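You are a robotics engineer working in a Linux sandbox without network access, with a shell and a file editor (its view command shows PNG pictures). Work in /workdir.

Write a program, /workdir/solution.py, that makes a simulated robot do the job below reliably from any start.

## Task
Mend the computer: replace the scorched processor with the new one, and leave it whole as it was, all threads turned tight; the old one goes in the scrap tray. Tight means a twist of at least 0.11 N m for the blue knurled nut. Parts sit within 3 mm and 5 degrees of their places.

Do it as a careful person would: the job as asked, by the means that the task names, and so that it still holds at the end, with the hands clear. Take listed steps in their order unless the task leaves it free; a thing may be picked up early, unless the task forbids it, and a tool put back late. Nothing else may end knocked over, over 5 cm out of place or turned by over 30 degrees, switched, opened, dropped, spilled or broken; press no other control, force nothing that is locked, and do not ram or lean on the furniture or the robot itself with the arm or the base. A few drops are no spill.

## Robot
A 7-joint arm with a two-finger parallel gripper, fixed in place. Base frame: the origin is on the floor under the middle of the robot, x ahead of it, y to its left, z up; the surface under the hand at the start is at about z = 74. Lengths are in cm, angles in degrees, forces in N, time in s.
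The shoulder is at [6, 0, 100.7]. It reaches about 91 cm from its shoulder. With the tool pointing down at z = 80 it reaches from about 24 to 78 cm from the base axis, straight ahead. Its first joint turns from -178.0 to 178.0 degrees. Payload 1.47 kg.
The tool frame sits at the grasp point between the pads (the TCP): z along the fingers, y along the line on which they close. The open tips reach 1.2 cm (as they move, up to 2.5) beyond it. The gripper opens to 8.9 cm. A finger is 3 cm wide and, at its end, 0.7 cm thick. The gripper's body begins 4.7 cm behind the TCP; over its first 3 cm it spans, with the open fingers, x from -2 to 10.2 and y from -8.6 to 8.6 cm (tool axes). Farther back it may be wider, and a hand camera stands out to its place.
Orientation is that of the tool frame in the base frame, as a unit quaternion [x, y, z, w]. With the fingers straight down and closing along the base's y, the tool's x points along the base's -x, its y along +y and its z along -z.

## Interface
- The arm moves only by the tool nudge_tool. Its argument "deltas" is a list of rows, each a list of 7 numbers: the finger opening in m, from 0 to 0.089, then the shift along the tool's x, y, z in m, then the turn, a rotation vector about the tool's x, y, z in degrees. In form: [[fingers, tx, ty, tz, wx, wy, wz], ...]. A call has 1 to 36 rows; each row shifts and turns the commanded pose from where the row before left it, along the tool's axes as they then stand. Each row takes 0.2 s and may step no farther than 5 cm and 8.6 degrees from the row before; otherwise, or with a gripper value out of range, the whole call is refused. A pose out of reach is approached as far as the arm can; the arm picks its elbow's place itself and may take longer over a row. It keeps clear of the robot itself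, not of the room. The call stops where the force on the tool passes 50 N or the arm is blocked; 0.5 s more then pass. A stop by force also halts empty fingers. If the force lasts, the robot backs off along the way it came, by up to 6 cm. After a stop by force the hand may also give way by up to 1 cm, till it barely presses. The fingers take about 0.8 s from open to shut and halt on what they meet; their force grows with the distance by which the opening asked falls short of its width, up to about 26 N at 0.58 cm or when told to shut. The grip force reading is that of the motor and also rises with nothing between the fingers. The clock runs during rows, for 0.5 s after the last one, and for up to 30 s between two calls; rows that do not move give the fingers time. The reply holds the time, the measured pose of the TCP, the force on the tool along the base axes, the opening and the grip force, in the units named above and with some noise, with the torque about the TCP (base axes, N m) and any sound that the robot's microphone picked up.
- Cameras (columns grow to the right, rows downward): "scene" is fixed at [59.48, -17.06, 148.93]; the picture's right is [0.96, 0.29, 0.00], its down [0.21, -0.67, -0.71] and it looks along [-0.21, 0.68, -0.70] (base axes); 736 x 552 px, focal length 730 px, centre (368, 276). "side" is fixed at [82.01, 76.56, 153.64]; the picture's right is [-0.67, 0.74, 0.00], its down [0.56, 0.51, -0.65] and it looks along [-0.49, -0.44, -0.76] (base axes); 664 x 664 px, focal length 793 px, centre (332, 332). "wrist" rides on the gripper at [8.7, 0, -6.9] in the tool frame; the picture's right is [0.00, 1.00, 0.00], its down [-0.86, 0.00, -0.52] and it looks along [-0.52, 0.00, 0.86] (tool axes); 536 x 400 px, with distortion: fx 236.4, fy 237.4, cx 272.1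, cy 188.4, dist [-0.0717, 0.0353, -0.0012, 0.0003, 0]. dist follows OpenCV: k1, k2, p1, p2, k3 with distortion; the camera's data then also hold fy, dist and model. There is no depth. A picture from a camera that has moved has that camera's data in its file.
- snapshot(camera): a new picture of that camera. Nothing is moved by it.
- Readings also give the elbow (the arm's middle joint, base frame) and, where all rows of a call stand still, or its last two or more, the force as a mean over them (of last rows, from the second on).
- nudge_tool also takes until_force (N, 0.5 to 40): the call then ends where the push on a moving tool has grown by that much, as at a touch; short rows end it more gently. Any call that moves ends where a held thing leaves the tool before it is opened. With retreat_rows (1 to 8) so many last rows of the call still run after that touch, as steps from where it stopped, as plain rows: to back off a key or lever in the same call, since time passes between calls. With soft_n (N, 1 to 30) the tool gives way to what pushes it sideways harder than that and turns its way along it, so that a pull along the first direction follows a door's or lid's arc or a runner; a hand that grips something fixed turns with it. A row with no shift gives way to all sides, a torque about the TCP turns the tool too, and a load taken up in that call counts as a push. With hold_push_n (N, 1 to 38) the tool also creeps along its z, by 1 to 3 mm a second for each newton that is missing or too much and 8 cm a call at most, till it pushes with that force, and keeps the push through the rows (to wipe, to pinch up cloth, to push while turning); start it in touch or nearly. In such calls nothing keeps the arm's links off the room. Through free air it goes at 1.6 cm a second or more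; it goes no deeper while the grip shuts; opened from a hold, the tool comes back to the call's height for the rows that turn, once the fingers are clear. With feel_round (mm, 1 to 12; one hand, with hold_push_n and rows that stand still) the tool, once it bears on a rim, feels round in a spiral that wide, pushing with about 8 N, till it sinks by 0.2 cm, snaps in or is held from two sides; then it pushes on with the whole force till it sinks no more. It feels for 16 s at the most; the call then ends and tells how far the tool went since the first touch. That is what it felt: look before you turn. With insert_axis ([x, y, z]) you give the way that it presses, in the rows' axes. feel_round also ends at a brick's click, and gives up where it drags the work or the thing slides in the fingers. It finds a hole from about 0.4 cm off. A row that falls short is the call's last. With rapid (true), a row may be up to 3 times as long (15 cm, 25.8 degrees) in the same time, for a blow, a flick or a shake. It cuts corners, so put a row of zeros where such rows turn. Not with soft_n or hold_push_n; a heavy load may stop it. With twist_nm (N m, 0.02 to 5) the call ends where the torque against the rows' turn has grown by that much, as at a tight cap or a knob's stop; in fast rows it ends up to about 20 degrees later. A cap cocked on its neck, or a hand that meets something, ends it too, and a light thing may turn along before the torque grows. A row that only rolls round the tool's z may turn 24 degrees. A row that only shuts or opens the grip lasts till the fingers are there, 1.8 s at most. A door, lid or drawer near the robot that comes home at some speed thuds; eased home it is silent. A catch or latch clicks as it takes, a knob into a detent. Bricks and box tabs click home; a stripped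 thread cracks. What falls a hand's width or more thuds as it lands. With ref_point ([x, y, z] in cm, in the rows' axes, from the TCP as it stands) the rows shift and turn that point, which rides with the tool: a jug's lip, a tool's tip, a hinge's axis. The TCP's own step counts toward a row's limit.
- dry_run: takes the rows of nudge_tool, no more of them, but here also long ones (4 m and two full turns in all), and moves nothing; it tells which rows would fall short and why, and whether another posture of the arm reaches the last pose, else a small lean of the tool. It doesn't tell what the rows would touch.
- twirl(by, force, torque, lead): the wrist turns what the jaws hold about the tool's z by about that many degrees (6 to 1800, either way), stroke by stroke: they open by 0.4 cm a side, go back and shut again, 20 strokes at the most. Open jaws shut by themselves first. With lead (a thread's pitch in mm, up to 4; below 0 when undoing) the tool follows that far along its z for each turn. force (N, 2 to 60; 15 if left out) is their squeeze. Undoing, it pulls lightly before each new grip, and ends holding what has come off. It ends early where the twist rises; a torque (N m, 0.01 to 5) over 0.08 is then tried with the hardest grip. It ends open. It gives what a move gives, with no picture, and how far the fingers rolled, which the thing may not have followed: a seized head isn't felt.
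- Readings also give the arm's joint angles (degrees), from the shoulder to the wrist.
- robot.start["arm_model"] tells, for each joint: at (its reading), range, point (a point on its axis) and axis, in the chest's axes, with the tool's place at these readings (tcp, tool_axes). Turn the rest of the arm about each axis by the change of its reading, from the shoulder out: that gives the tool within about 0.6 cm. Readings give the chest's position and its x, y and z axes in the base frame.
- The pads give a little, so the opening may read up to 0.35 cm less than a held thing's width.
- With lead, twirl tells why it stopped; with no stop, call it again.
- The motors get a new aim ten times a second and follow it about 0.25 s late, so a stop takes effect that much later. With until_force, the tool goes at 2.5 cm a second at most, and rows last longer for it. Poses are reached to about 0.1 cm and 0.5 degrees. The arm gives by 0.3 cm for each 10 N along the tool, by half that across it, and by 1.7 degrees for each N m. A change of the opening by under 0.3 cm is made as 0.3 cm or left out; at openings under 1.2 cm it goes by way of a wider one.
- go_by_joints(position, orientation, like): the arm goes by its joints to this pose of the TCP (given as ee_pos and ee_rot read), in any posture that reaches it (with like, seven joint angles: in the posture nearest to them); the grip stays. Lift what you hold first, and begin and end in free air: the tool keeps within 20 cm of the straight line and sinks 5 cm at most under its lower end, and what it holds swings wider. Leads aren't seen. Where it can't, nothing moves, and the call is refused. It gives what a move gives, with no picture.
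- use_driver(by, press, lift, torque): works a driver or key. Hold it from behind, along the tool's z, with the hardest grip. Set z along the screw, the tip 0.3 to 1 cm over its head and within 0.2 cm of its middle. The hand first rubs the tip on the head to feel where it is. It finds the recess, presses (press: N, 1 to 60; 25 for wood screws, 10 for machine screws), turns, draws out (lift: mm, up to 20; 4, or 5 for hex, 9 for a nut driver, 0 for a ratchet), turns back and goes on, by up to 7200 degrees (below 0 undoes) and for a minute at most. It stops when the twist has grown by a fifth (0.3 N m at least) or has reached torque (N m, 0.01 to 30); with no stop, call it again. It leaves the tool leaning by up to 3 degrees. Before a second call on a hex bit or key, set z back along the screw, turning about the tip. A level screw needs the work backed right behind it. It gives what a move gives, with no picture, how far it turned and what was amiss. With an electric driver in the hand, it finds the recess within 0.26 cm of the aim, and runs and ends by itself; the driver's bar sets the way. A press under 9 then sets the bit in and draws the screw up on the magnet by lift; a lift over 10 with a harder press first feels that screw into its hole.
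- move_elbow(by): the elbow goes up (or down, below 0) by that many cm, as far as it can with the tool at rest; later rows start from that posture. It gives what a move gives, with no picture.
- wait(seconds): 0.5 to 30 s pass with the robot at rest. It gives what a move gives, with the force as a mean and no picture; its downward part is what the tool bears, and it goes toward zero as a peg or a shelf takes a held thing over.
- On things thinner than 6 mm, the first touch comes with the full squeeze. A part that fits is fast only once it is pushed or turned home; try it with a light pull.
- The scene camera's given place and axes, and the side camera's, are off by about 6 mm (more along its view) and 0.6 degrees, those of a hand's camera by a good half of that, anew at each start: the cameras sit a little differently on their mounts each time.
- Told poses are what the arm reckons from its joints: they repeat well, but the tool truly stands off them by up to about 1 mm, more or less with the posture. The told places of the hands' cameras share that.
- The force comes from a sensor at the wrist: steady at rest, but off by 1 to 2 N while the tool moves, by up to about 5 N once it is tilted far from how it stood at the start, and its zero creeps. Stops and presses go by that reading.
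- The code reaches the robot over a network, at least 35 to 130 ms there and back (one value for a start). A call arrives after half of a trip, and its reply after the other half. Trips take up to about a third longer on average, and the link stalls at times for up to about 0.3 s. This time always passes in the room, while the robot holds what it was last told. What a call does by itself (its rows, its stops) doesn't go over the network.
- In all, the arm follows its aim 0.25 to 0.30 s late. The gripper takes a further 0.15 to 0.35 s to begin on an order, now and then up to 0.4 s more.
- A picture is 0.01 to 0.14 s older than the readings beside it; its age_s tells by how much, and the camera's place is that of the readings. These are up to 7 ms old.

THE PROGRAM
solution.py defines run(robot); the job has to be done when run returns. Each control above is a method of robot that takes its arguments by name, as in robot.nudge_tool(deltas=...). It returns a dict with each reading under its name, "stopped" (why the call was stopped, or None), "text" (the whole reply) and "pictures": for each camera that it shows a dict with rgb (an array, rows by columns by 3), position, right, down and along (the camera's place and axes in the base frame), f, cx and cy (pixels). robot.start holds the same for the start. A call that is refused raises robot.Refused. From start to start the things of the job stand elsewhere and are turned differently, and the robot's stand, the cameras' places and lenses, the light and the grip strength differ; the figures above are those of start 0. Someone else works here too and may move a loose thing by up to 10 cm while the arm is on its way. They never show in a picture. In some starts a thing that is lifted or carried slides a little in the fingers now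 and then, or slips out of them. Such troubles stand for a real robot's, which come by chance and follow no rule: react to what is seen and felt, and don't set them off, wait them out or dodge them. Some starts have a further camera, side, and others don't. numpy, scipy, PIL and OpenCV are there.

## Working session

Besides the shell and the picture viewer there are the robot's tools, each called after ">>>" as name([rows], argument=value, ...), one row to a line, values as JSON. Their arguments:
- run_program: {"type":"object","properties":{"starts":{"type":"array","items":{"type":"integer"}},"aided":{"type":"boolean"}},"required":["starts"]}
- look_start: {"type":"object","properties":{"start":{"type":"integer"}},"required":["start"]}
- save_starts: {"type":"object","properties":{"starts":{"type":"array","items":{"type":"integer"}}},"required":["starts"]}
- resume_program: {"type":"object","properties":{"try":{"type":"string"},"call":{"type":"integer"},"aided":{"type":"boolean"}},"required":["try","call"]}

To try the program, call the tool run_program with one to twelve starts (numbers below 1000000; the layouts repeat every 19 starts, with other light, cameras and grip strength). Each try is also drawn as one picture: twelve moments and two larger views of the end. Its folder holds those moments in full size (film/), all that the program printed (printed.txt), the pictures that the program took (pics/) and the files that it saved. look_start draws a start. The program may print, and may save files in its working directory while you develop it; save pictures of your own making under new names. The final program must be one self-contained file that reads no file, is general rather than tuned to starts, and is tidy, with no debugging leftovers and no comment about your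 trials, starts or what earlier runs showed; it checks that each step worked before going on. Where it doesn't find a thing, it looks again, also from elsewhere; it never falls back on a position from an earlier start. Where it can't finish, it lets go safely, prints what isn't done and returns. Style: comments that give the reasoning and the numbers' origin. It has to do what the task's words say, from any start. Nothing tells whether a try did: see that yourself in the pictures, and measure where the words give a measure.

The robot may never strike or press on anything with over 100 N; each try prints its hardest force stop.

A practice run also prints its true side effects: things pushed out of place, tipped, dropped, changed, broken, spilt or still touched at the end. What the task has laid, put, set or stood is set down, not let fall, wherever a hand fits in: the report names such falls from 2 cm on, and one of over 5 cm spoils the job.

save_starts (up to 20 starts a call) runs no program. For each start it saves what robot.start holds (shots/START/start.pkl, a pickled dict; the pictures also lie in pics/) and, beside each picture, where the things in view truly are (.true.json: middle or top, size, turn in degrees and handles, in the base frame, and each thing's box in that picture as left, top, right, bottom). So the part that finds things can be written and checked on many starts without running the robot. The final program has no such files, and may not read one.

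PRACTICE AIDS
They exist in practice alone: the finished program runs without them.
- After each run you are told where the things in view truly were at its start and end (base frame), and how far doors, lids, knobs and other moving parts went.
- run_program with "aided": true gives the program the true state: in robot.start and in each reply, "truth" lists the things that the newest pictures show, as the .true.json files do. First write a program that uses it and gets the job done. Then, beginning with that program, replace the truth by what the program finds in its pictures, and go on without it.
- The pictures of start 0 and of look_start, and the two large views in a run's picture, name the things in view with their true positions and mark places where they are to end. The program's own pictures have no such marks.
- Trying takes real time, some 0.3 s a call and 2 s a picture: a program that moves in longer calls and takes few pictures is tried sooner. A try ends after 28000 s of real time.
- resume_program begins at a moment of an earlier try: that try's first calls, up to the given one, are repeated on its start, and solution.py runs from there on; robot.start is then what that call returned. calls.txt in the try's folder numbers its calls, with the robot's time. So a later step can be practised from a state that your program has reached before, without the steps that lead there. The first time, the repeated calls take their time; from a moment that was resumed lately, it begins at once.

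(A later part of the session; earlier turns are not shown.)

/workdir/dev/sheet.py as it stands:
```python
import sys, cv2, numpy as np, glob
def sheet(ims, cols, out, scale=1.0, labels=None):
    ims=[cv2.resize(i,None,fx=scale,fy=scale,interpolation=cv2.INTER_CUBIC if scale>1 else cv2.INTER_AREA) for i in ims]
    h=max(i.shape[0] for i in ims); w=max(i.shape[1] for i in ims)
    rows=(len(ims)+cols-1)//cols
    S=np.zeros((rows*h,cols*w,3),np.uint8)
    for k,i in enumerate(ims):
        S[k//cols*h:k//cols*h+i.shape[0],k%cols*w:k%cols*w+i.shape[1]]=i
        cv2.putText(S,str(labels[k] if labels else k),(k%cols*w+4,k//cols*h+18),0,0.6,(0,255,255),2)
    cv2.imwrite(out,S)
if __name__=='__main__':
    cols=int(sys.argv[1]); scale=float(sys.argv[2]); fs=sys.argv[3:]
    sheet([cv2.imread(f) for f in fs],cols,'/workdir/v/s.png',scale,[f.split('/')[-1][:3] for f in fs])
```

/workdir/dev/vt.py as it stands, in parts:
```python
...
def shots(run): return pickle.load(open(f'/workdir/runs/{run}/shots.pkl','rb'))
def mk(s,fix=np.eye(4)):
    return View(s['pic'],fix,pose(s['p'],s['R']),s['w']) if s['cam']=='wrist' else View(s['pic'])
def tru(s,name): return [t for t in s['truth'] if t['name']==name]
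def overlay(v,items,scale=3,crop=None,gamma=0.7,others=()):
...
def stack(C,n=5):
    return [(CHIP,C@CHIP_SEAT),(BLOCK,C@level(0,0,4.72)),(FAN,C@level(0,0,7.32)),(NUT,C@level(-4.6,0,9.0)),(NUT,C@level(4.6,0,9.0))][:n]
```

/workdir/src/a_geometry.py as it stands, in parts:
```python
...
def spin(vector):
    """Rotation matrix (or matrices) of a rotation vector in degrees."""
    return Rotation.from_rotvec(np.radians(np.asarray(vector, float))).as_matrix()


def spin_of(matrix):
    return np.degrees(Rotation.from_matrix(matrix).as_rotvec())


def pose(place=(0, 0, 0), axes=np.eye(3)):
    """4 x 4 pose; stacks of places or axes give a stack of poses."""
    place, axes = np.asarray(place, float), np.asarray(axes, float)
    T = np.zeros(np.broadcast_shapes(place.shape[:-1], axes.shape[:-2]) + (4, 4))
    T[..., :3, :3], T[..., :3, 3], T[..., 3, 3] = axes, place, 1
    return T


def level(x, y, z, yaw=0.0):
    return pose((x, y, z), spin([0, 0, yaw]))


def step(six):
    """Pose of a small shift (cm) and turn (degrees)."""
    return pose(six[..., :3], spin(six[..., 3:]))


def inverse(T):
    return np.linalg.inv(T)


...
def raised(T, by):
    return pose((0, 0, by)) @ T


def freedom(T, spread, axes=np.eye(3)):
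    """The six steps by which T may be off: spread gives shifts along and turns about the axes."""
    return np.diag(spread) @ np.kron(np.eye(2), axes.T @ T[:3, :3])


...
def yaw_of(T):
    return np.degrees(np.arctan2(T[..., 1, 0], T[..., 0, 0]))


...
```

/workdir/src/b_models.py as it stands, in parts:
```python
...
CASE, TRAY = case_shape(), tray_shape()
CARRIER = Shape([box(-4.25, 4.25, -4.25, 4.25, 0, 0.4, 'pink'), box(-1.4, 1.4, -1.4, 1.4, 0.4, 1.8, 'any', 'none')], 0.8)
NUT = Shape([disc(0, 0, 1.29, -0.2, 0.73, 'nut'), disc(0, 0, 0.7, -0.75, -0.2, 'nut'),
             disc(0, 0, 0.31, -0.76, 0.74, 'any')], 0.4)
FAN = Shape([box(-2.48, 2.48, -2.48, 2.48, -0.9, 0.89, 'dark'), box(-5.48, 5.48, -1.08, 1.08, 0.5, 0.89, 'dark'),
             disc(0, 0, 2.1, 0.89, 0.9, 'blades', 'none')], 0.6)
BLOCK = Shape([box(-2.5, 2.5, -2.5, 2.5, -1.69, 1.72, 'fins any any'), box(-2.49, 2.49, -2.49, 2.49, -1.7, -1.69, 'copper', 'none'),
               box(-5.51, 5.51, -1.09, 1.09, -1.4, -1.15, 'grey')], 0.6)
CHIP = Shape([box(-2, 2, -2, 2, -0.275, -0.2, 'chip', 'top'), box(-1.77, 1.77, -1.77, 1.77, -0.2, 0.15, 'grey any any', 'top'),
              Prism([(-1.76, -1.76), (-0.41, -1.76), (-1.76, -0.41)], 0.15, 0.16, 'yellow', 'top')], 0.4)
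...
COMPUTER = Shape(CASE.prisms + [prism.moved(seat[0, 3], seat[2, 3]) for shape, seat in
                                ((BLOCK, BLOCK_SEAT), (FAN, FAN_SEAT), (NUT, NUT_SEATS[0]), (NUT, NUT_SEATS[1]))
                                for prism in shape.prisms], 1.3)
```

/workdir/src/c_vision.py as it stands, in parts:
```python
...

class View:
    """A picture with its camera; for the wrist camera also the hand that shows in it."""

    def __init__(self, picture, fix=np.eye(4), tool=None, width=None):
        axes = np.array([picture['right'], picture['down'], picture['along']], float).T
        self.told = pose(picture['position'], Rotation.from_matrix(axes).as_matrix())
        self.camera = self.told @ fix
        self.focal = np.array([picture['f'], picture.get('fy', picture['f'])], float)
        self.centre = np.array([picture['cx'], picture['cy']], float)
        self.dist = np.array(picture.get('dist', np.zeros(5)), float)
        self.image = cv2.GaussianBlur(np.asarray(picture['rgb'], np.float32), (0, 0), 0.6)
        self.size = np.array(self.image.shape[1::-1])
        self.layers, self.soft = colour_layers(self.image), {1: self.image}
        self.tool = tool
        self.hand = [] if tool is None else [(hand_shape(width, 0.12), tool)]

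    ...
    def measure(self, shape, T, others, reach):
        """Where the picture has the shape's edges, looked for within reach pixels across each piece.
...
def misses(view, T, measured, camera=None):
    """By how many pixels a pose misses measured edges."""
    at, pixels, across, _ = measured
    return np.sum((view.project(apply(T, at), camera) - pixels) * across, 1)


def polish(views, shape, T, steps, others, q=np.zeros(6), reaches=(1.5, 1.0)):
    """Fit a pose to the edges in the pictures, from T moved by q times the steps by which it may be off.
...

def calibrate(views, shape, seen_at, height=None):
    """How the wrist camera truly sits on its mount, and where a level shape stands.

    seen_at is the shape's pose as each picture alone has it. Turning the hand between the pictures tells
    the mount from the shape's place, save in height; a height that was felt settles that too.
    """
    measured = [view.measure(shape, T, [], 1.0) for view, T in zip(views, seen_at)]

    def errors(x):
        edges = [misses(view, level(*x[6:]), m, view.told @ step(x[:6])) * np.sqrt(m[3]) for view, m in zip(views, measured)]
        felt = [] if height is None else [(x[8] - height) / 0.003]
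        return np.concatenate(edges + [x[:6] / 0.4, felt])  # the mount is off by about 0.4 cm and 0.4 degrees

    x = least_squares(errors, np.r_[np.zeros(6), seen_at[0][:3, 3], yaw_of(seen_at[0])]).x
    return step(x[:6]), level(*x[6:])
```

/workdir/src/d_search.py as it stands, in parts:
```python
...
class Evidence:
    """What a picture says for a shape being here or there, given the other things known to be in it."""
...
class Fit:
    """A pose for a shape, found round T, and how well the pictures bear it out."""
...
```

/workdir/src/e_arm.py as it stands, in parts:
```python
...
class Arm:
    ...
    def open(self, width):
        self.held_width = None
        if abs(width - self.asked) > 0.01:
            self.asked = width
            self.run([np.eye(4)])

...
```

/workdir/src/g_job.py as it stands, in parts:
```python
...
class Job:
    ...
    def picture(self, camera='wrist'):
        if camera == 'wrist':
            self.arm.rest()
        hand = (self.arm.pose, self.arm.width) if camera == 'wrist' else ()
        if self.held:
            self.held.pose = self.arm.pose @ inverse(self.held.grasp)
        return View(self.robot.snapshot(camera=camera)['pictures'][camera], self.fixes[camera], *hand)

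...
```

```bash
cd /workdir; wc -l solution.py; cut -c1-190 runs/016_start0/log.txt | head -150
```

```text
1341 solution.py
survey_bench  #0 t0
  hunt[0] comp c0.13 o0.69 s0.84 at [40.8, 41.4, 73.6] tilt 0  3.2s
  hunt[0] comp c0.10 o0.42 s0.55 at [40.9, 41.1, 73.9] tilt 0  3.2s
  hunt[0] comp c0.08 o0.36 s0.32 at [40.2, 42.7, 73.9] tilt 0  3.2s
  fit[1] comp c0.17 o0.71 s0.80 moved [0.8, -0.37, 0.58] [-0.3, -0.3, 0.3] err [0.4, -0.16] yaw 0.0 ttilt 0
  fit[2] comp c0.18 o0.72 s0.84 moved [0.07, -0.52, -0.05] [-0.4, 0.0, 0.1] err [0.09, -0.58] yaw 0.1 ttilt 0
  fit[3] comp c0.11 o0.66 s0.76 moved [-0.11, 0.54, 0.04] [-0.2, -0.2, 0.0] err [0.39, -0.11] yaw 0.1 ttilt 0
  fit[4] comp c0.17 o0.70 s0.86 moved [-0.56, -0.18, -0.0] [0.2, -0.1, -0.0] err [-0.13, 0.16] yaw 0.1 ttilt 0
feel_table  #13 t24
   #17 t32 rows 24 {'until_force': 3.5} p[37.38, 43.72, 86.34] F[0.1, 0.1, 0.7] T0.01 w1.44 g0.0 j7 -81.4 stopped in row 17: the force on the tool changed by as much as was ask
   #18 t33 rows 9 {'until_force': 3.5} p[37.39, 43.72, 86.34] F[0.2, -0.3, 1.1] T0.01 w1.44 g0.0 j7 -81.4 stopped in row 4: the force on the tool changed by as much as was aske
  fit[5] comp c0.12 o0.69 s0.87 moved [-0.61, 0.73, -0.61] [-0.1, 0.4, -0.9] err [0.07, 0.74] yaw -0.1 ttilt 0
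  hunt[5] tray c1.02 o0.46 s0.54 at [61.9, 30.1, 74.2] tilt 0 err [0.11, 0.12] yaw 1.0 ttilt 0 0.6s
  hunt[5] tray c1.02 o0.46 s0.54 at [61.9, 30.1, 74.2] tilt 0 err [0.11, 0.12] yaw -179.1 ttilt 0 0.6s
  hunt[5] tray c1.02 o0.46 s0.56 at [61.9, 30.1, 74.2] tilt 0 err [0.11, 0.12] yaw 0.7 ttilt 0 0.6s
  hunt[5] carrier c0.84 o0.70 s0.67 at [29.2, 56.8, 74.2] tilt 0 err [-0.26, -0.25] yaw -178.9 ttilt 0 0.4s
  hunt[5] carrier c0.84 o0.70 s0.67 at [29.2, 56.8, 74.2] tilt 0 err [-0.26, -0.25] yaw -88.8 ttilt 0 0.4s
  hunt[5] carrier c0.84 o0.70 s0.67 at [29.2, 56.8, 74.2] tilt 0 err [-0.26, -0.26] yaw 1.1 ttilt 0 0.4s
meet_new  #25 t39
  fit[6] chip c0.36 o0.66 s0.69 moved [-0.21, -0.23, 0.0] [0.0, 0.0, 0.2] err [0.04, -0.17, 0.15] yaw -178.7 ttilt 0
  fit[6] chip c0.35 o0.67 s0.67 moved [-0.23, 0.2, 0.0] [0.0, 0.0, 0.2] err [0.03, -0.16, 0.15] yaw -88.7 ttilt 0
  fit[6] chip c0.51 o0.68 s0.73 moved [0.21, 0.23, 0.0] [0.0, 0.0, 0.1] err [0.04, -0.17, 0.15] yaw 1.2 ttilt 0
  fit[6] chip c0.36 o0.67 s0.71 moved [0.23, -0.21, 0.0] [0.0, 0.0, -0.0] err [0.04, -0.17, 0.15] yaw 91.1 ttilt 0
unscrew blue nut #29 t46
  fit[7] nut c0.91 o0.62 s0.83 moved [-0.01, 0.02, 0.0] [-0.0, -0.1, -0.0] err [0.0, -0.18, 0.17] yaw 0.7 ttilt 0
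  settle 9 calls left [0.01, 0.02, -0.01] [-0.0, -0.2, -0.2] target [37.4, 43.72, 86.97]
   #43 t62 rows 8 {'until_force': 3.5} p[37.4, 43.74, 85.12] F[0.0, -0.3, 0.1] T0.01 w3.61 g0.2 j7 -81.3 
   #83 t138 rows 6 {'until_force': 3.5} p[37.39, 43.84, 85.65] F[0.8, 1.2, 0.2] T0.04 w2.51 g25.8 j7 -120.8 stopped in row 5: the force on the tool changed by as much as was aske
   #89 t149 rows 6 {'until_force': 3.5} p[37.29, 43.85, 85.64] F[-2.0, 1.2, -0.1] T0.0 w2.51 g24.9 j7 -120.0 stopped in row 4: the force on the tool changed by as much as was aske
   #95 t160 rows 6 {'until_force': 3.5} p[37.33, 43.73, 86.09] F[0.3, -0.1, -0.1] T-0.01 w2.51 g24.8 j7 -119.4 
set_down blue nut #96 t161
  fit[8] nut c0.65 o0.51 s0.65 moved [0.12, -0.07, 0.08] [0.1, -0.5, 0.0] err [-0.01, -0.07, 0.11] yaw 165.1 ttilt 0
   #101 t170 rows 13 {'until_force': 3.5} p[26.32, 29.52, 76.79] F[0.3, -0.2, 0.4] T0.01 w2.51 g24.8 j7 -79.9 stopped in row 10: the force on the tool changed by as much as was ask
   #102 t172 rows 6 {'until_force': 3.5} p[26.32, 29.51, 76.79] F[0.4, -0.3, 0.7] T0.01 w2.51 g25.7 j7 -80.0 stopped in row 4: the force on the tool changed by as much as was aske
  fit[9] nut c0.84 o0.62 s0.80 moved [-0.04, -0.04, -0.0] [-0.0, 0.0, -0.6] err [-0.03, -0.16, 0.21] yaw 164.2 ttilt 0
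unscrew blue nut #106 t176
  fit[10] nut c0.97 o0.59 s0.77 moved [-0.07, -0.15, 0.0] [0.0, -0.1, 0.1] err [-0.07, -0.18, 0.17] yaw 0.9 ttilt 0
  settle 1 calls left [0.01, -0.02, 0.05] [-0.0, -0.1, 0.1] target [43.83, 37.22, 86.97]
   #112 t184 rows 8 {'until_force': 3.5} p[43.81, 37.27, 85.21] F[0.7, -0.5, 0.0] T0.01 w3.53 g0.0 j7 -90.5 
   #152 t260 rows 6 {'until_force': 3.5} p[43.74, 37.22, 85.67] F[-0.3, -0.5, 0.2] T0.02 w2.51 g25.4 j7 -119.7 stopped in row 6: the force on the tool changed by as much as was aske
   #158 t271 rows 6 {'until_force': 3.5} p[43.79, 37.19, 85.64] F[-0.4, -0.9, 0.0] T0.03 w2.51 g26.0 j7 -120.2 stopped in row 5: the force on the tool changed by as much as was aske
   #164 t283 rows 6 {'until_force': 3.5} p[43.99, 37.21, 86.15] F[0.3, -0.1, 0.4] T0.01 w2.51 g24.7 j7 -120.0 
set_down blue nut #165 t284
  fit[11] nut c0.65 o0.52 s0.78 moved [0.05, -0.06, 0.05] [0.0, -0.5, 0.0] err [0.01, -0.14, 0.14] yaw 164.9 ttilt 0
   #170 t293 rows 12 {'until_force': 3.5} p[29.84, 25.95, 76.88] F[0.4, 0.1, 0.1] T0.02 w2.51 g25.2 j7 -88.6 stopped in row 8: the force on the tool changed by as much as was aske
   #171 t294 rows 7 {'until_force': 3.5} p[29.93, 25.99, 76.86] F[0.5, -0.3, 0.3] T0.03 w2.51 g25.1 j7 -88.6 stopped in row 3: the force on the tool changed by as much as was aske
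  fit[12] nut c0.83 o0.61 s0.74 moved [-0.05, -0.02, -0.0] [-0.0, 0.0, -0.6] err [-0.03, -0.12, 0.21] yaw 164.1 ttilt 0
pick fan #175 t298
  fit[13] fan c0.87 o0.50 s0.63 moved [-0.1, -0.19, 0.0] [0.0, -0.3, -0.5] err [-0.02, -0.07, 0.19] yaw 0.3 ttilt 0
  settle 11 calls left [0.04, 0.0, -0.09] [-0.2, -0.1, -0.2] target [40.48, 40.43, 85.27]
   #191 t315 rows 9 {'until_force': 3.5} p[40.48, 40.48, 83.15] F[0.6, -0.2, 0.3] T0.02 w6.04 g0.1 j7 -81.2 
   #193 t318 rows 4 {'until_force': 10} p[40.47, 40.45, 85.01] F[0.6, -0.1, -0.2] T0.01 w5.02 g25.7 j7 -81.6 
set_down fan #193 t318
  fit[14] fan c0.98 o0.44 s0.74 moved [0.13, -0.13, -0.04] [0.1, 0.3, 0.6] err [0.02, -0.2, 0.1] yaw 0.5 ttilt 1
   #198 t328 rows 13 {'until_force': 3.5} p[23.19, 36.56, 76.74] F[0.2, -0.1, 0.7] T0.0 w5.02 g25.0 j7 -63.1 stopped in row 9: the force on the tool changed by as much as was aske
   #199 t329 rows 6 {'until_force': 3.5} p[23.19, 36.59, 76.74] F[0.2, 0.1, 1.1] T-0.01 w5.02 g24.9 j7 -63.1 stopped in row 4: the force on the tool changed by as much as was aske
  fit[15] fan c1.04 o0.46 s0.81 moved [-0.06, 0.04, -0.0] [0.0, -0.1, 0.2] err [-0.02, -0.18, 0.17] yaw 1.1 ttilt 0
pick cooling block #203 t333
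  fit[16] block c0.77 o0.65 s0.78 moved [-0.03, -0.21, 0.0] [-0.0, -0.2, -0.4] err [0.02, -0.14, 0.19] yaw 0.3 ttilt 0
  settle 11 calls left [-0.02, 0.0, -0.0] [0.3, -0.0, 0.0] target [40.52, 40.36, 83.67]
   #219 t351 rows 15 {'until_force': 3.5} p[40.54, 40.35, 79.89] F[0.5, 0.1, 0.3] T0.0 w6.0 g0.0 j7 -79.5 
   #221 t356 rows 13 {'until_force': 10} p[40.51, 40.39, 86.31] F[0.7, -0.4, -2.2] T0.0 w5.02 g25.1 j7 -81.0 
set_down cooling block #221 t356
  fit[17] block c0.64 o0.57 s0.69 moved [0.18, -0.07, -0.11] [-0.2, 0.1, 1.1] err [0.1, -0.27, 0.07] yaw 1.4 ttilt 1
   #226 t366 rows 13 {'until_force': 3.5} p[36.88, 23.04, 76.91] F[0.6, 0.1, -1.6] T0.01 w5.02 g25.5 j7 -95.2 stopped in row 11: the force on the tool changed by as much as was ask
   #227 t368 rows 6 {'until_force': 3.5} p[36.88, 23.05, 76.9] F[0.6, -0.1, -1.9] T0.01 w5.02 g25.5 j7 -95.2 stopped in row 3: the force on the tool changed by as much as was aske
  fit[18] block c0.88 o0.62 s0.77 moved [-0.21, -0.04, 0.0] [-0.1, -0.1, -0.5] err [-0.03, -0.21, 0.17] yaw 0.8 ttilt 0
pick scorched processor #231 t372
  fit[19] chip c0.25 o0.68 s0.77 moved [-0.06, -0.2, 0.0] [-0.0, -0.0, -0.9] err [0.01, -0.1, 0.13] yaw -0.2 ttilt 0
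  settle 11 calls left [0.0, -0.03, 0.01] [0.1, 0.1, 0.4] target [40.52, 40.38, 80.33]
   #247 t388 rows 4 {'until_force': 3.5} p[40.45, 40.35, 79.56] F[0.6, -0.3, 0.5] T0.02 w4.98 g0.0 j7 -98.9 
   #249 t391 rows 2 {'until_force': 10} p[40.49, 40.39, 80.19] F[0.8, -0.4, -0.3] T0.03 w3.88 g23.2 j7 -98.9 
set_down scorched processor #249 t391
  fit[20] chip c0.48 o0.60 s0.84 moved [0.13, 0.02, -0.07] [-0.1, -1.5, -0.2] err [-0.03, -0.2, 0.04] yaw 0.5 ttilt 0
   #254 t403 rows 13 {'until_force': 3.5} p[61.94, 30.22, 77.58] F[0.3, -0.4, 0.7] T0.02 w3.88 g23.8 j7 -64.0 stopped in row 11: the force on the tool changed by as much as was ask
   #255 t405 rows 6 {'until_force': 3.5} p[61.93, 30.22, 77.57] F[0.7, -0.4, 0.4] T0.04 w3.88 g23.8 j7 -63.9 stopped in row 5: the force on the tool changed by as much as was aske
  fit[21] chip c0.60 o0.67 s0.85 moved [-0.04, -0.01, -0.01] [-0.0, 0.1, 0.8] err [0.01, -0.24, 0.14] yaw 1.0 ttilt 0
pick new processor #259 t409
  fit[22] chip c0.54 o0.66 s0.84 moved [-0.03, 0.01, 0.0] [-0.0, -0.0, -0.2] err [0.02, -0.14, 0.15] yaw 1.0 ttilt 0
  settle 2 calls left [-0.03, 0.0, -0.03] [0.0, 0.0, 0.1] target [29.53, 56.95, 79.66]
   #266 t419 rows 4 {'until_force': 3.5} p[29.57, 56.93, 78.83] F[0.5, -0.3, 0.4] T0.03 w4.83 g0.0 j7 -86.1 
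   #268 t422 rows 1 {'until_force': 10} p[29.54, 56.91, 79.2] F[0.4, -0.3, 0.0] T0.02 w3.99 g24.8 j7 -86.0 
insert new processor #268 t422
  fit[23] chip c0.83 o0.62 s0.78 moved [-0.06, 0.02, 0.24] [0.0, 0.1, -0.4] err [-0.04, -0.04, 0.37] yaw 0.6 ttilt 0
  fit[23] case c0.46 o0.77 s0.87 moved [-0.0, -0.17, 0.0] [0.0, 0.0, -0.4] err [0.07, -0.13] yaw 0.4 ttilt 0
  settle 4 calls left [0.01, -0.02, 0.02] [-0.1, -0.0, -0.2] target [40.65, 40.27, 79.84]
   #276 t435 rows 5 {'until_force': 3.5} p[40.62, 40.3, 79.79] F[-0.2, 0.3, 0.9] T0.04 w3.99 g24.9 j7 -98.2 stopped in row 4: the force on the tool changed by as much as was aske
  fit[24] chip c0.81 o0.61 s0.84 moved [-0.03, -0.04, 0.03] [-0.0, 0.6, -0.0] err [-0.03, -0.05, 0.52] yaw 0.7 ttilt 0
  fit[24] case c0.46 o0.76 s0.88 moved [0.01, -0.02, 0.0] [0.0, 0.0, 0.0] err [0.06, -0.15] yaw 0.4 ttilt 0
  settle 11 calls left [-0.02, 0.04, -0.04] [0.1, -0.0, 0.0] target [40.67, 40.26, 79.81]
   #292 t451 rows 6 {'until_force': 3.5} p[40.7, 40.22, 79.85] F[0.9, -0.5, 0.5] T0.03 w3.99 g24.8 j7 -97.9 stopped in row 3: the force on the tool changed by as much as was aske
  fit[25] chip c0.81 o0.62 s0.89 moved [-0.05, -0.04, 0.07] [-0.0, 0.4, -0.2] err [-0.08, -0.01, 0.59] yaw 0.3 ttilt 1
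  fit[25] case c0.47 o0.75 s0.80 moved [-0.02, -0.01, 0.0] [0.0, 0.0, 0.0] err [0.03, -0.15] yaw 0.4 ttilt 0
  settle 1 calls left [-0.03, -0.01, -0.03] [-0.1, -0.0, -0.1] target [40.73, 40.23, 79.74]
   #298 t457 rows 6 {'until_force': 3.5} p[40.78, 40.22, 79.78] F[0.8, -0.2, 1.0] T0.02 w3.99 g24.9 j7 -97.2 stopped in row 4: the force on the tool changed by as much as was aske
  fit[26] chip c0.77 o0.64 s0.92 moved [-0.01, 0.02, -0.05] [0.0, -2.5, 0.3] err [-0.09, -0.02, 0.57] yaw 0.6 ttilt 4
  fit[26] case c0.46 o0.76 s0.87 moved [0.0, -0.01, 0.0] [0.0, 0.0, 0.0] err [0.03, -0.15] yaw 0.4 ttilt 0
  settle 5 calls left [-0.02, -0.02, -0.07] [0.0, -0.1, 0.0] target [40.71, 40.21, 79.78]
   #308 t467 rows 6 {'until_force': 3.5} p[40.73, 40.24, 79.82] F[2.8, 1.1, 0.9] T-0.02 w3.99 g24.3 j7 -100.0 stopped in row 4: the force on the tool changed by as much as was aske
  fit[27] chip c0.82 o0.62 s0.91 moved [0.01, 0.01, 0.01] [-0.2, -2.1, -0.0] err [-0.09, -0.04, 0.65] yaw 0.4 ttilt 4
  fit[27] case c0.45 o0.76 s0.91 moved [0.02, 0.02, 0.0] [0.0, 0.0, -0.0] err [0.06, -0.16] yaw 0.4 ttilt 0
  settle 11 calls left [0.05, -0.07, -0.05] [-0.0, -0.2, -0.0] target [40.86, 40.15, 79.76]
   #324 t481 rows 6 {'until_force': 3.5} p[40.8, 40.23, 79.8] F[-0.4, 0.5, 1.7] T-0.01 w3.99 g25.3 j7 -102.1 stopped in row 4: the force on the tool changed by as much as was aske
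  fit[28] chip c0.81 o0.60 s0.79 moved [-0.04, 0.01, -0.02] [-0.2, -1.1, 0.2] err [-0.05, 0.03, 0.66] yaw 0.6 ttilt 4
  fit[28] case c0.44 o0.77 s0.90 moved [-0.04, 0.01, 0.0] [0.0, 0.0, -0.0] err [0.04, -0.12] yaw 0.4 ttilt 0
  settle 11 calls left [-0.03, -0.04, -0.08] [0.2, -0.1, 0.0] target [40.8, 40.03, 79.77]
   #340 t496 rows 6 {'until_force': 3.5} p[40.83, 40.07, 79.86] F[0.9, 0.7, 0.5] T0.01 w3.99 g24.9 j7 -103.4 stopped in row 3: the force on the tool changed by as much as was aske
  fit[29] chip c0.67 o0.59 s0.74 moved [0.02, 0.01, 0.01] [-0.0, -1.2, -0.1] err [-0.04, -0.03, 0.67] yaw 0.2 ttilt 4
  fit[29] case c0.45 o0.78 s0.93 moved [0.02, -0.02, 0.0] [0.0, 0.0, -0.0] err [0.04, -0.15] yaw 0.4 ttilt 0
  settle 11 calls left [-0.04, -0.02, -0.1] [0.1, -0.2, 0.2] target [40.94, 39.94, 79.76]
   #356 t510 rows 6 {'until_force': 3.5} p[40.98, 39.95, 79.88] F[2.4, 1.4, 0.6] T-0.03 w3.99 g24.7 j7 -105.0 stopped in row 3: the force on the tool changed by as much as was aske
  fit[30] chip c0.67 o0.57 s0.74 moved [-0.03, -0.01, 0.1] [-0.1, -0.8, -0.1] err [-0.14, -0.03, 0.85] yaw 0.4 ttilt 6
  fit[30] case c0.44 o0.75 s0.89 moved [0.03, -0.0, 0.0] [0.0, 0.0, 0.0] err [0.06, -0.17] yaw 0.4 ttilt 0
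  settle 11 calls left [0.02, -0.07, 0.03] [0.1, -0.0, -0.0] target [40.84, 40.05, 79.66]
   #372 t525 rows 5 {'until_force': 3.5} p[40.82, 40.12, 79.64] F[0.6, 0.1, 1.5] T0.0 w3.99 g25.2 j7 -105.3 stopped in row 4: the force on the tool changed by as much as was aske
!! Failed in insert: the new processor did not go in #373 p[40.8, 40.1, 80.4]
Traceback (most recent call last):
  File "solution.py", line 1338, in run
    try: _run0(r)
         ~~~~~^^^
  File "solution.py", line 1279, in run
    job.mend()
    ~~~~~~~~^^
  File "solution.py", line 1273, in mend
    self.put_on(part)
    ~~~~~~~~~~~^^^^^^
  File "solution.py", line 1250, in put_on
    self.insert(part)
    ~~~~~~~~~~~^^^^^^
  File "solution.py", line 1321, in g
    try: return f(s,*a,**k)
                ~^^^^^^^^^^
  File "solution.py", line 1183, in insert
    raise Failed(f'the {part.name} did not go in')
<run_path>.Failed: the new processor did not go in

fix [-0.2, 0.31, 0.19] table 74.16747449875977
```

```bash
cd /workdir; grep -v "^   #" runs/016_start7/log.txt | cut -c1-170 | grep -A12 "^pick scor"; grep "^   #" runs/016_start7/log.txt | tail -3 | cut -c1-200
```

```text
pick scorched processor #221 t356
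  fit[19] chip c0.01 o0.72 s0.80 moved [0.01, -0.04, -0.0] [0.0, 0.1, -0.0] err [0.05, 0.06, 0.18] yaw 0.2 ttilt 0
find scorched processor #225 t361
!! Failed in find: the scorched processor was not found #225 p[33.8, 40.7, 84.1]
Traceback (most recent call last):
  File "solution.py", line 1338, in run
    try: _run0(r)
         ~~~~~^^^
  File "solution.py", line 1279, in run
    job.mend()
    ~~~~~~~~^^
  File "solution.py", line 1271, in mend
    self.scrap(self.old)
```

```bash
cd /workdir/dev; cat > t8.py <<'E'
from vt import *
D=pickle.load(open('dims.pkl','rb')); FIX=D[1] if not isinstance(D,dict) else D['FIX']
six=lambda T:np.r_[T[:3,3],spin_of(T[:3,:3])].round(2)
for r,s in (('016_start0',0),('016_start7',7)):
    S=shots(r); print('dims fix',FIX[s].round(2),'run fix',six(S[-1]['fix']))
    C=S[6]['known'][0]; print(six(C), tru(S[2],'processor fan')[0]['centre'])
    for i in (1,2,3,4):
        v=mk(S[i],S[-1]['fix']); T,sh=polish([v],COMPUTER,C,freedom(C,(1,1,1,1,1,1)),[])
        T2,_=polish([v],COMPUTER,C,freedom(C,(1,1,0,0,0,1)),[])
        T3,_=polish([v],CASE,C,freedom(C,(1,1,0,0,0,1)),stack(C))
        print(i,six(inverse(C)@T),round(sh,2),six(inverse(C)@T2)[[0,1,5]],six(inverse(C)@T3)[[0,1,5]], (inverse(v.tool)@v.told)[:3,3].round(3))
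S=shots('016_start0'); ims=[]
for i,k in ((23,8),(20,7),(17,6),(14,5)):
    x=S[i]; v=mk(x,x['fix']); sh={8:CHIP,7:CHIP,6:BLOCK,5:FAN}[k]
    ims.append(overlay(v,[(sh,x['known'][k])],5,(0,330)))
sheet(ims,2,'../v/s.png')
E
python3 t8.py
```

```text
dims fix [-0.08  0.24  0.34  0.11 -0.25 -0.19] run fix [-0.2   0.31  0.19  0.05  0.07 -0.65]
[ 40.69  40.49  74.17   0.     0.   -44.26] [40.7, 40.7, 81.3]
1 [-0.02 -0.01  0.03 -0.24 -0.04 -0.11] 0.78 [-0.02  0.01 -0.1 ] [-0.03  0.   -0.09] [ 8.615  0.068 -6.967]
2 [-0.02 -0.01 -0.02 -0.12 -0.04 -0.02] 0.84 [-0.01 -0.01 -0.02] [-0.01 -0.02 -0.03] [ 8.735  0.041 -6.932]
3 [ 0.   -0.    0.02 -0.11  0.05 -0.01] 0.76 [0.01 0.   0.  ] [-0.    0.   -0.02] [ 8.614  0.067 -6.965]
4 [ 0.01 -0.01  0.02 -0.06 -0.11 -0.04] 0.85 [ 0.01 -0.01 -0.02] [ 0.01 -0.01 -0.02] [ 8.632 -0.065 -6.929]
dims fix [ 0.42 -0.33  0.65 -0.25  0.13  0.08] run fix [ 0.37 -0.09  0.88 -0.13  0.2  -0.01]
[ 33.66  40.7   74.22   0.     0.   -44.74] [33.6, 40.7, 81.3]
1 [-0.05  0.01 -0.01  0.06 -0.03  0.03] 0.87 [-0.05  0.01  0.03] [-0.05  0.01  0.05] [ 8.62  0.04 -6.95]
2 [ 0.    0.01  0.01  0.12  0.01 -0.  ] 0.88 [-0.   -0.    0.01] [-0.    0.01  0.03] [ 8.724  0.015 -6.943]
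3 [-0.02  0.01 -0.03  0.1   0.16 -0.02] 0.85 [-0.01  0.01  0.04] [-0.01  0.01  0.04] [ 8.683  0.072 -6.939]
4 [-0.01  0.01  0.01  0.18  0.11  0.04] 0.89 [ 0.01  0.   -0.  ] [0.01 0.01 0.01] [ 8.608  0.009 -6.952]
```

View /workdir/v/s.png

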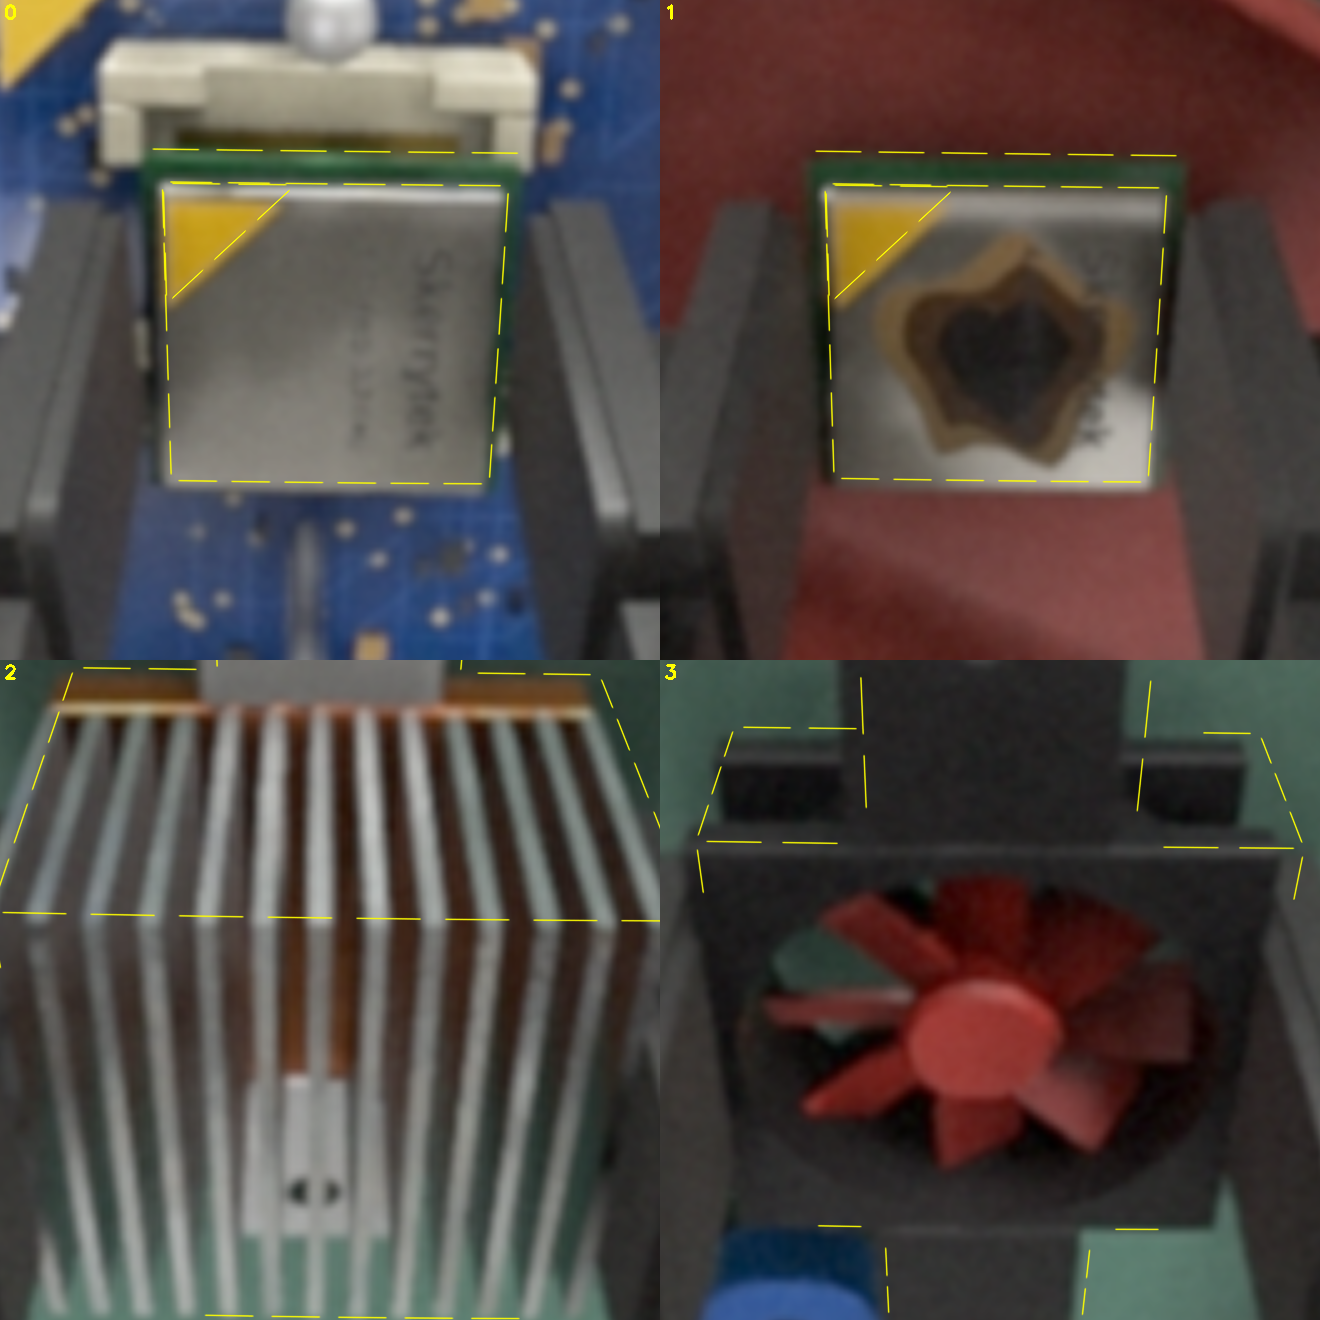

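```bash
cd /workdir/dev; cat > t8.py <<'E'
from vt import *
for r in ('016_start0','016_start7'):
    S=[x for x in shots(r) if x['cam']=='wrist']; print({k:v for k,v in S[0]['pic'].items() if k!='rgb'})
    M0=None
    for x in S[:20]:
        v=mk(x); M=inverse(v.tool)@v.told
        if M0 is None: M0=pose((8.66,0,-6.93),spin([0,-31,0])@np.array([[0,-1,0],[1,0,0],[0,0,1.]]))
        d=v.told[:3,3]-(v.tool@M0)[:3,3]
        print(round(yaw_of(v.tool)),x['p'].round(0),'tool frame',(M-M0)[:3,3].round(2),spin_of(M[:3,:3]@M0[:3,:3].T).round(2),'world',d.round(2),spin_of(v.told[:3,:3]@(v.tool@M0)[:3,:3].T).round(2))
E
python3 t8.py
```

```text
{'position': array([ 46.97,  47.4 , 108.49]), 'right': array([ 0.7044, -0.7098,  0.0043]), 'down': array([-0.6084, -0.6007,  0.5188]), 'along': array([-0.3656, -0.368 , -0.8549]), 'f': 236.4, 'cx': 272.1, 'cy': 188.4, 'fy': 237.4, 'dist': array([-0.0717,  0.0353, -0.0012,  0.0003,  0.    ]), 'model': 'radial', 'age_s': 0.024}
45 [ 41.  41. 102.] tool frame [-0.04  0.07 -0.04] [ 0.01 -0.27 -0.01] world [ 0.02 -0.08  0.04] [-0.18  0.2   0.01]
-45 [44. 38. 89.] tool frame [ 0.08  0.04 -0.  ] [-0.05 -0.1  -0.04] world [ 0.02 -0.08  0.  ] [0.04 0.11 0.04]
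45 [42. 42. 90.] tool frame [-0.05  0.07 -0.04] [-0.1  -0.22  0.02] world [ 0.01 -0.08  0.03] [-0.23  0.09 -0.02]
135 [38. 43. 89.] tool frame [-0.03 -0.07  0.  ] [ 0.06 -0.23 -0.02] world [-0.03 -0.07 -0.  ] [-0.2  -0.12  0.02]
136 [29. 57. 85.] tool frame [-0.02 -0.07 -0.  ] [ 0.11 -0.24 -0.03] world [-0.04 -0.07  0.  ] [-0.25 -0.1   0.03]
136 [37. 44. 90.] tool frame [-0.   -0.06 -0.02] [ 0.13 -0.21 -0.04] world [-0.04 -0.05  0.02] [-0.24 -0.06  0.04]
136 [26. 29. 78.] tool frame [-0.05 -0.07 -0.02] [ 0.08 -0.27 -0.04] world [-0.01 -0.09  0.02] [-0.25 -0.14  0.04]
135 [26. 29. 81.] tool frame [-0.02 -0.08 -0.05] [-0.03 -0.15 -0.11] world [-0.04 -0.07  0.05] [-0.09 -0.13  0.11]
136 [44. 37. 90.] tool frame [-0.04 -0.07 -0.02] [ 0.11 -0.18 -0.11] world [-0.02 -0.08  0.02] [-0.21 -0.05  0.11]
136 [30. 26. 78.] tool frame [-0.05 -0.07 -0.03] [ 0.06 -0.14 -0.12] world [-0.01 -0.08  0.03] [-0.14 -0.06  0.12]
136 [30. 26. 81.] tool frame [-0.04 -0.06 -0.02] [ 0.07 -0.24 -0.08] world [-0.02 -0.07  0.02] [-0.22 -0.12  0.08]
135 [41. 41. 88.] tool frame [-0.06 -0.04 -0.06] [ 0.07 -0.15 -0.01] world [ 0.01 -0.06  0.06] [-0.15 -0.06  0.01]
135 [23. 36. 78.] tool frame [-0.05 -0.08 -0.01] [-0.   -0.18 -0.05] world [-0.02 -0.09  0.01] [-0.13 -0.13  0.05]
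134 [23. 37. 81.] tool frame [-0.07 -0.03 -0.04] [ 0.07 -0.2  -0.07] world [ 0.03 -0.08  0.04] [-0.19 -0.09  0.07]
136 [41. 40. 84.] tool frame [-0.03 -0.06 -0.05] [ 0.08 -0.08 -0.01] world [-0.02 -0.06  0.05] [-0.12 -0.    0.01]
135 [37. 23. 78.] tool frame [-0.08 -0.08 -0.01] [ 0.12 -0.24 -0.05] world [-0.   -0.11  0.01] [-0.25 -0.08  0.05]
134 [37. 23. 81.] tool frame [-0.05 -0.09 -0.  ] [ 0.03 -0.21 -0.07] world [-0.03 -0.1   0.  ] [-0.17 -0.13  0.07]
136 [41. 40. 84.] tool frame [-0.04 -0.06 -0.03] [ 0.05 -0.16  0.01] world [-0.01 -0.08  0.02] [-0.15 -0.08  0.  ]
75 [62. 30. 79.] tool frame [-0.04  0.04 -0.05] [ 0.07 -0.27 -0.03] world [ 0.02 -0.06  0.03] [-0.24  0.13  0.05]
76 [62. 30. 82.] tool frame [-0.04  0.   -0.03] [ 0.06 -0.27 -0.04] world [-0.01 -0.05  0.01] [-0.25  0.11  0.06]
{'position': array([ 40.37,  46.7 , 108.91]), 'right': array([ 7.035e-01, -7.107e-01,  1.000e-04]), 'down': array([-0.6088, -0.6026,  0.5159]), 'along': array([-0.3666, -0.363 , -0.8566]), 'f': 236.4, 'cx': 272.1, 'cy': 188.4, 'fy': 237.4, 'dist': array([-0.0717,  0.0353, -0.0012,  0.0003,  0.    ]), 'model': 'radial', 'age_s': 0.042}
45 [ 34.  41. 102.] tool frame [-0.04  0.04 -0.02] [-0.01 -0.06 -0.15] world [-0.   -0.06  0.02] [-0.05  0.04  0.15]
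-45 [36. 39. 90.] tool frame [ 0.06  0.01 -0.01] [ 0.05 -0.16 -0.09] world [ 0.03 -0.06  0.01] [0.15 0.07 0.09]
45 [36. 42. 91.] tool frame [ 0.02  0.07 -0.01] [ 0.03 -0.09  0.04] world [ 0.07 -0.03  0.01] [-0.04  0.09 -0.04]
135 [31. 44. 90.] tool frame [-0.05  0.01 -0.02] [-0.06 -0.1  -0.05] world [ 0.04 -0.03  0.02] [-0.03 -0.12  0.05]
135 [30. 62. 85.] tool frame [-0.05 -0.02 -0.02] [-0.   -0.13 -0.05] world [ 0.02 -0.05  0.02] [-0.09 -0.09  0.05]
135 [30. 44. 90.] tool frame [-0.02 -0.01 -0.01] [-0.07 -0.13  0.04] world [ 0.   -0.02  0.01] [-0.04 -0.14 -0.04]
135 [19. 30. 78.] tool frame [-0.03 -0.01 -0.01] [-0.05 -0.13 -0.  ] world [ 0.01 -0.03  0.01] [-0.06 -0.13  0.  ]
135 [19. 30. 81.] tool frame [-0.06  0.    0.01] [ 0.03 -0.12 -0.06] world [ 0.04 -0.04 -0.01] [-0.11 -0.07  0.06]
135 [37. 37. 90.] tool frame [-0.02 -0.02 -0.03] [-0.09 -0.18 -0.03] world [ 0.01 -0.03  0.03] [-0.06 -0.19  0.03]
135 [23. 26. 78.] tool frame [-0.02  0.01 -0.01] [ 0.01 -0.17 -0.02] world [ 0.02 -0.01  0.01] [-0.12 -0.11  0.02]
135 [23. 26. 81.] tool frame [-0.02  0.01  0.01] [-0.04 -0.11 -0.03] world [ 0.02 -0.   -0.01] [-0.05 -0.11  0.03]
135 [34. 41. 88.] tool frame [-0.05 -0.01  0.  ] [-0.09 -0.12 -0.06] world [ 0.02 -0.04 -0.  ] [-0.02 -0.15  0.06]
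135 [16. 37. 78.] tool frame [-0.03 -0.04 -0.04] [-0.06 -0.19 -0.01] world [-0.   -0.05  0.04] [-0.09 -0.18  0.01]
135 [16. 37. 81.] tool frame [-0.07 -0.01 -0.04] [-0.05 -0.08 -0.06] world [ 0.04 -0.05  0.04] [-0.02 -0.09  0.06]
135 [34. 41. 85.] tool frame [-0.06 -0.04 -0.02] [-0.02 -0.01 -0.12] world [ 0.01 -0.07  0.02] [ 0.   -0.02  0.12]
135 [30. 23. 78.] tool frame [-0.07 -0.01 -0.01] [-0.09 -0.07  0.02] world [ 0.04 -0.06  0.01] [ 0.01 -0.11 -0.02]
135 [30. 23. 81.] tool frame [-0.05 -0.02 -0.03] [-0.09 -0.03  0.01] world [ 0.02 -0.05  0.03] [ 0.04 -0.09 -0.01]
135 [34. 41. 84.] tool frame [-0.04 -0.01 -0.03] [-0.02 -0.18 -0.08] world [ 0.02 -0.04  0.02] [-0.1  -0.16  0.07]
```

```bash
cd /workdir; python3 - <<'E'
s=open('src/c_vision.py').read()
s=s.replace('''class View:
    """A picture with its camera; for the wrist camera also the hand that shows in it."""

    def __init__(self, picture, fix=np.eye(4), tool=None, width=None):
        axes = np.array([picture['right'], picture['down'], picture['along']], float).T
        self.told = pose(picture['position'], Rotation.from_matrix(axes).as_matrix())
        self.camera = self.told @ fix
''','''def told_camera(picture):
    axes = np.array([picture['right'], picture['down'], picture['along']], float).T
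    return pose(picture['position'], Rotation.from_matrix(axes).as_matrix())


class View:
    """A picture with its camera's pose; for the wrist camera also the hand that shows in it."""

    def __init__(self, picture, camera, tool=None, width=None):
        self.camera = camera
''')
i=s.index('def calibrate(')
s=s[:i]+'''def calibrate(views, shape, seen_at, height=None):
    """The wrist camera's true pose on the tool, and where a level shape stands.

    seen_at is the shape's pose as each picture alone has it. Turning the hand between the pictures tells
    the mount from the shape's place, save in height; a height that was felt settles that too.
    """
    told = inverse(views[0].tool) @ views[0].camera
    measured = [view.measure(shape, T, [], 1.0) for view, T in zip(views, seen_at)]

    def errors(x):
        mount, T, slips = told @ step(x[:6]), level(*x[6:10]), x[10:].reshape(-1, 6)
        edges = [misses(view, T, m, view.tool @ step(slip) @ mount) * np.sqrt(m[3]) / 0.5
                 for view, m, slip in zip(views, measured, slips)]
        felt = [] if height is None else [(x[8] - height) / 0.003]
        # The mount is off by about 0.4 cm and 0.4 degrees, a reading of the tool's pose by 0.02 cm and 0.06 degrees.
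        return np.concatenate(edges + [x[:6] / 0.4, (slips / np.repeat([0.02, 0.06], 3)).ravel(), felt])

    x = least_squares(errors, np.r_[np.zeros(6), seen_at[0][:3, 3], yaw_of(seen_at[0]), np.zeros(6 * len(views))]).x
    return told @ step(x[:6]), level(*x[6:10])
'''
open('src/c_vision.py','w').write(s)
s=open('dev/vt.py').read()
s=s.replace('''    return View(s['pic'],fix,pose(s['p'],s['R']),s['w']) if s['cam']=='wrist' else View(s['pic'])''','''    T=pose(s['p'],s['R'])
    if 'camera' in s: return View(s['pic'],s['camera'],*((T,s['w']) if s['cam']=='wrist' else ()))
    return View(s['pic'],told_camera(s['pic'])@fix,T,s['w']) if s['cam']=='wrist' else View(s['pic'],told_camera(s['pic']))
six=lambda T:np.r_[T[:3,3],spin_of(T[:3,:3])].round(2)
np.set_printoptions(suppress=True,linewidth=200)''')
open('dev/vt.py','w').write(s)
E
cd dev; cat > t8.py <<'E'
from vt import *
for r in ('016_start0','016_start7'):
    S=shots(r); C=S[6]['known'][0]; V=[mk(S[i]) for i in (1,2,3,4)]
    M0=inverse(V[0].tool)@V[0].camera
    for v in V: v.camera=v.tool@M0
    seen=[Fit([Evidence(v,COMPUTER,[])],C,freedom(C,(.4,.4,.4,.5,.5,.5))).pose for v in V]
    for sel in (slice(1,4),slice(0,4)):
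        M,C2=calibrate(V[sel],COMPUTER,seen[sel],74.1); print(six(inverse(M0)@M),six(C2))
    SH=[CASE,TRAY,CARRIER,NUT,NUT,FAN,BLOCK,CHIP,CHIP]
    prev=None
    for i,x in enumerate(S[7:24],7):
        k=x['held']
        if k is None: continue
        # pose from the hover picture, carried into the hand; against the in-hand picture
        h=S[i-1]; v=mk(h); v.camera=v.tool@M; P=raised(h['known'][k],-0.07-(r[-1]=='7')*.05)
        oth=lambda x:[(SH[j],T) for j,T in x['known'].items() if j!=k and T is not None]
        P1=Fit([Evidence(v,SH[k],oth(h))],P,freedom(P,(.3,.3,0,0,0,3))).pose
        v0=mk(h,h['fix']); P0=Fit([Evidence(v0,SH[k],oth(h))],h['known'][k],freedom(P,(.3,.3,0,0,0,3))).pose
        v=mk(x); v.camera=v.tool@M; G=x['known'][k]; d=(inverse(P0)@P1)[:3,3]; G=G@pose(d*(1,0,1))
        a=Fit([Evidence(v,SH[k],oth(x))],G,freedom(G,(.15,.1,.3,.5,2,.7),v.tool[:3,:3])); b=Fit([Evidence(v,SH[k],oth(x))],G,freedom(G,(.15,.1,.01,.5,1,.7),v.tool[:3,:3]))
        print(i,k,six(inverse(G)@a.pose),'%.2f'%a.share,six(inverse(G)@b.pose),'%.2f'%b.share)
E
python3 t8.py
```

```text
[-0.19  0.21  0.23  0.17 -0.13 -0.23] [ 40.69  40.61  74.1    0.     0.   -44.73]
[-0.18  0.22  0.23  0.16 -0.18 -0.18] [ 40.7   40.61  74.1    0.     0.   -44.82]
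8 3 [ 0.08 -0.02  0.06 -0.03 -0.47 -0.  ] 0.74 [ 0.14 -0.02  0.   -0.02 -0.56  0.  ] 0.78
11 4 [ 0.05 -0.01  0.04 -0.06 -0.38 -0.  ] 0.83 [ 0.09 -0.01  0.   -0.09 -0.26 -0.  ] 0.87
14 5 [ 0.17 -0.03 -0.01 -0.02  0.36  0.04] 0.76 [ 0.16 -0.04 -0.   -0.05  0.38  0.03] 0.76
17 6 [-0.01 -0.03 -0.01  0.15  0.35 -0.2 ] 0.83 [-0.01 -0.03 -0.    0.15  0.3  -0.21] 0.83
20 7 [ 0.1   0.   -0.08 -0.11 -1.42 -0.54] 0.89 [ 0.07 -0.01 -0.02 -0.07 -0.67 -0.44] 0.78
23 8 [-0.08  0.07  0.22  0.04 -0.04 -0.63] 0.77 [ 0.03  0.01 -0.01 -0.04 -1.56 -0.87] 0.79
[ 0.31 -0.2   0.96 -0.22  0.24 -0.08] [ 33.61  40.7   74.1    0.     0.   -44.55]
[ 0.37 -0.19  0.96 -0.22  0.12  0.16] [ 33.61  40.71  74.1    0.     0.   -44.84]
8 3 [ 0.09  0.01 -0.02 -0.06 -0.75 -0.  ] 0.83 [ 0.07  0.01 -0.   -0.05 -0.46 -0.  ] 0.83
11 4 [ 0.06 -0.   -0.04 -0.   -0.62 -0.  ] 0.74 [ 0.01 -0.   -0.   -0.   -0.31 -0.  ] 0.74
14 5 [ 0.1   0.   -0.02  0.03 -0.01  0.07] 0.79 [ 0.09  0.   -0.    0.03  0.06  0.06] 0.79
17 6 [ 0.03 -0.   -0.   -0.11 -0.47 -0.02] 0.88 [ 0.03 -0.   -0.   -0.12 -0.47 -0.01] 0.88
```

```bash
cd /workdir/dev; cat > t6.py <<'E'
from vt import *
ims=[]
for r,i,k in (('016_start7',19,7),('016_start0',19,7),('016_start0',22,8),('016_start7',6,8)):
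    x=shots(r)[i]; v=mk(x,x['fix']); T=x['known'][k] if x['known'][k] is not None else raised(x['known'][2],2.08)
    ims.append(overlay(v,[(CHIP,T)],4,(0,200)))
sheet(ims,4,'../v/s.png')
E
python3 t6.py
```

```text
(no output)
```

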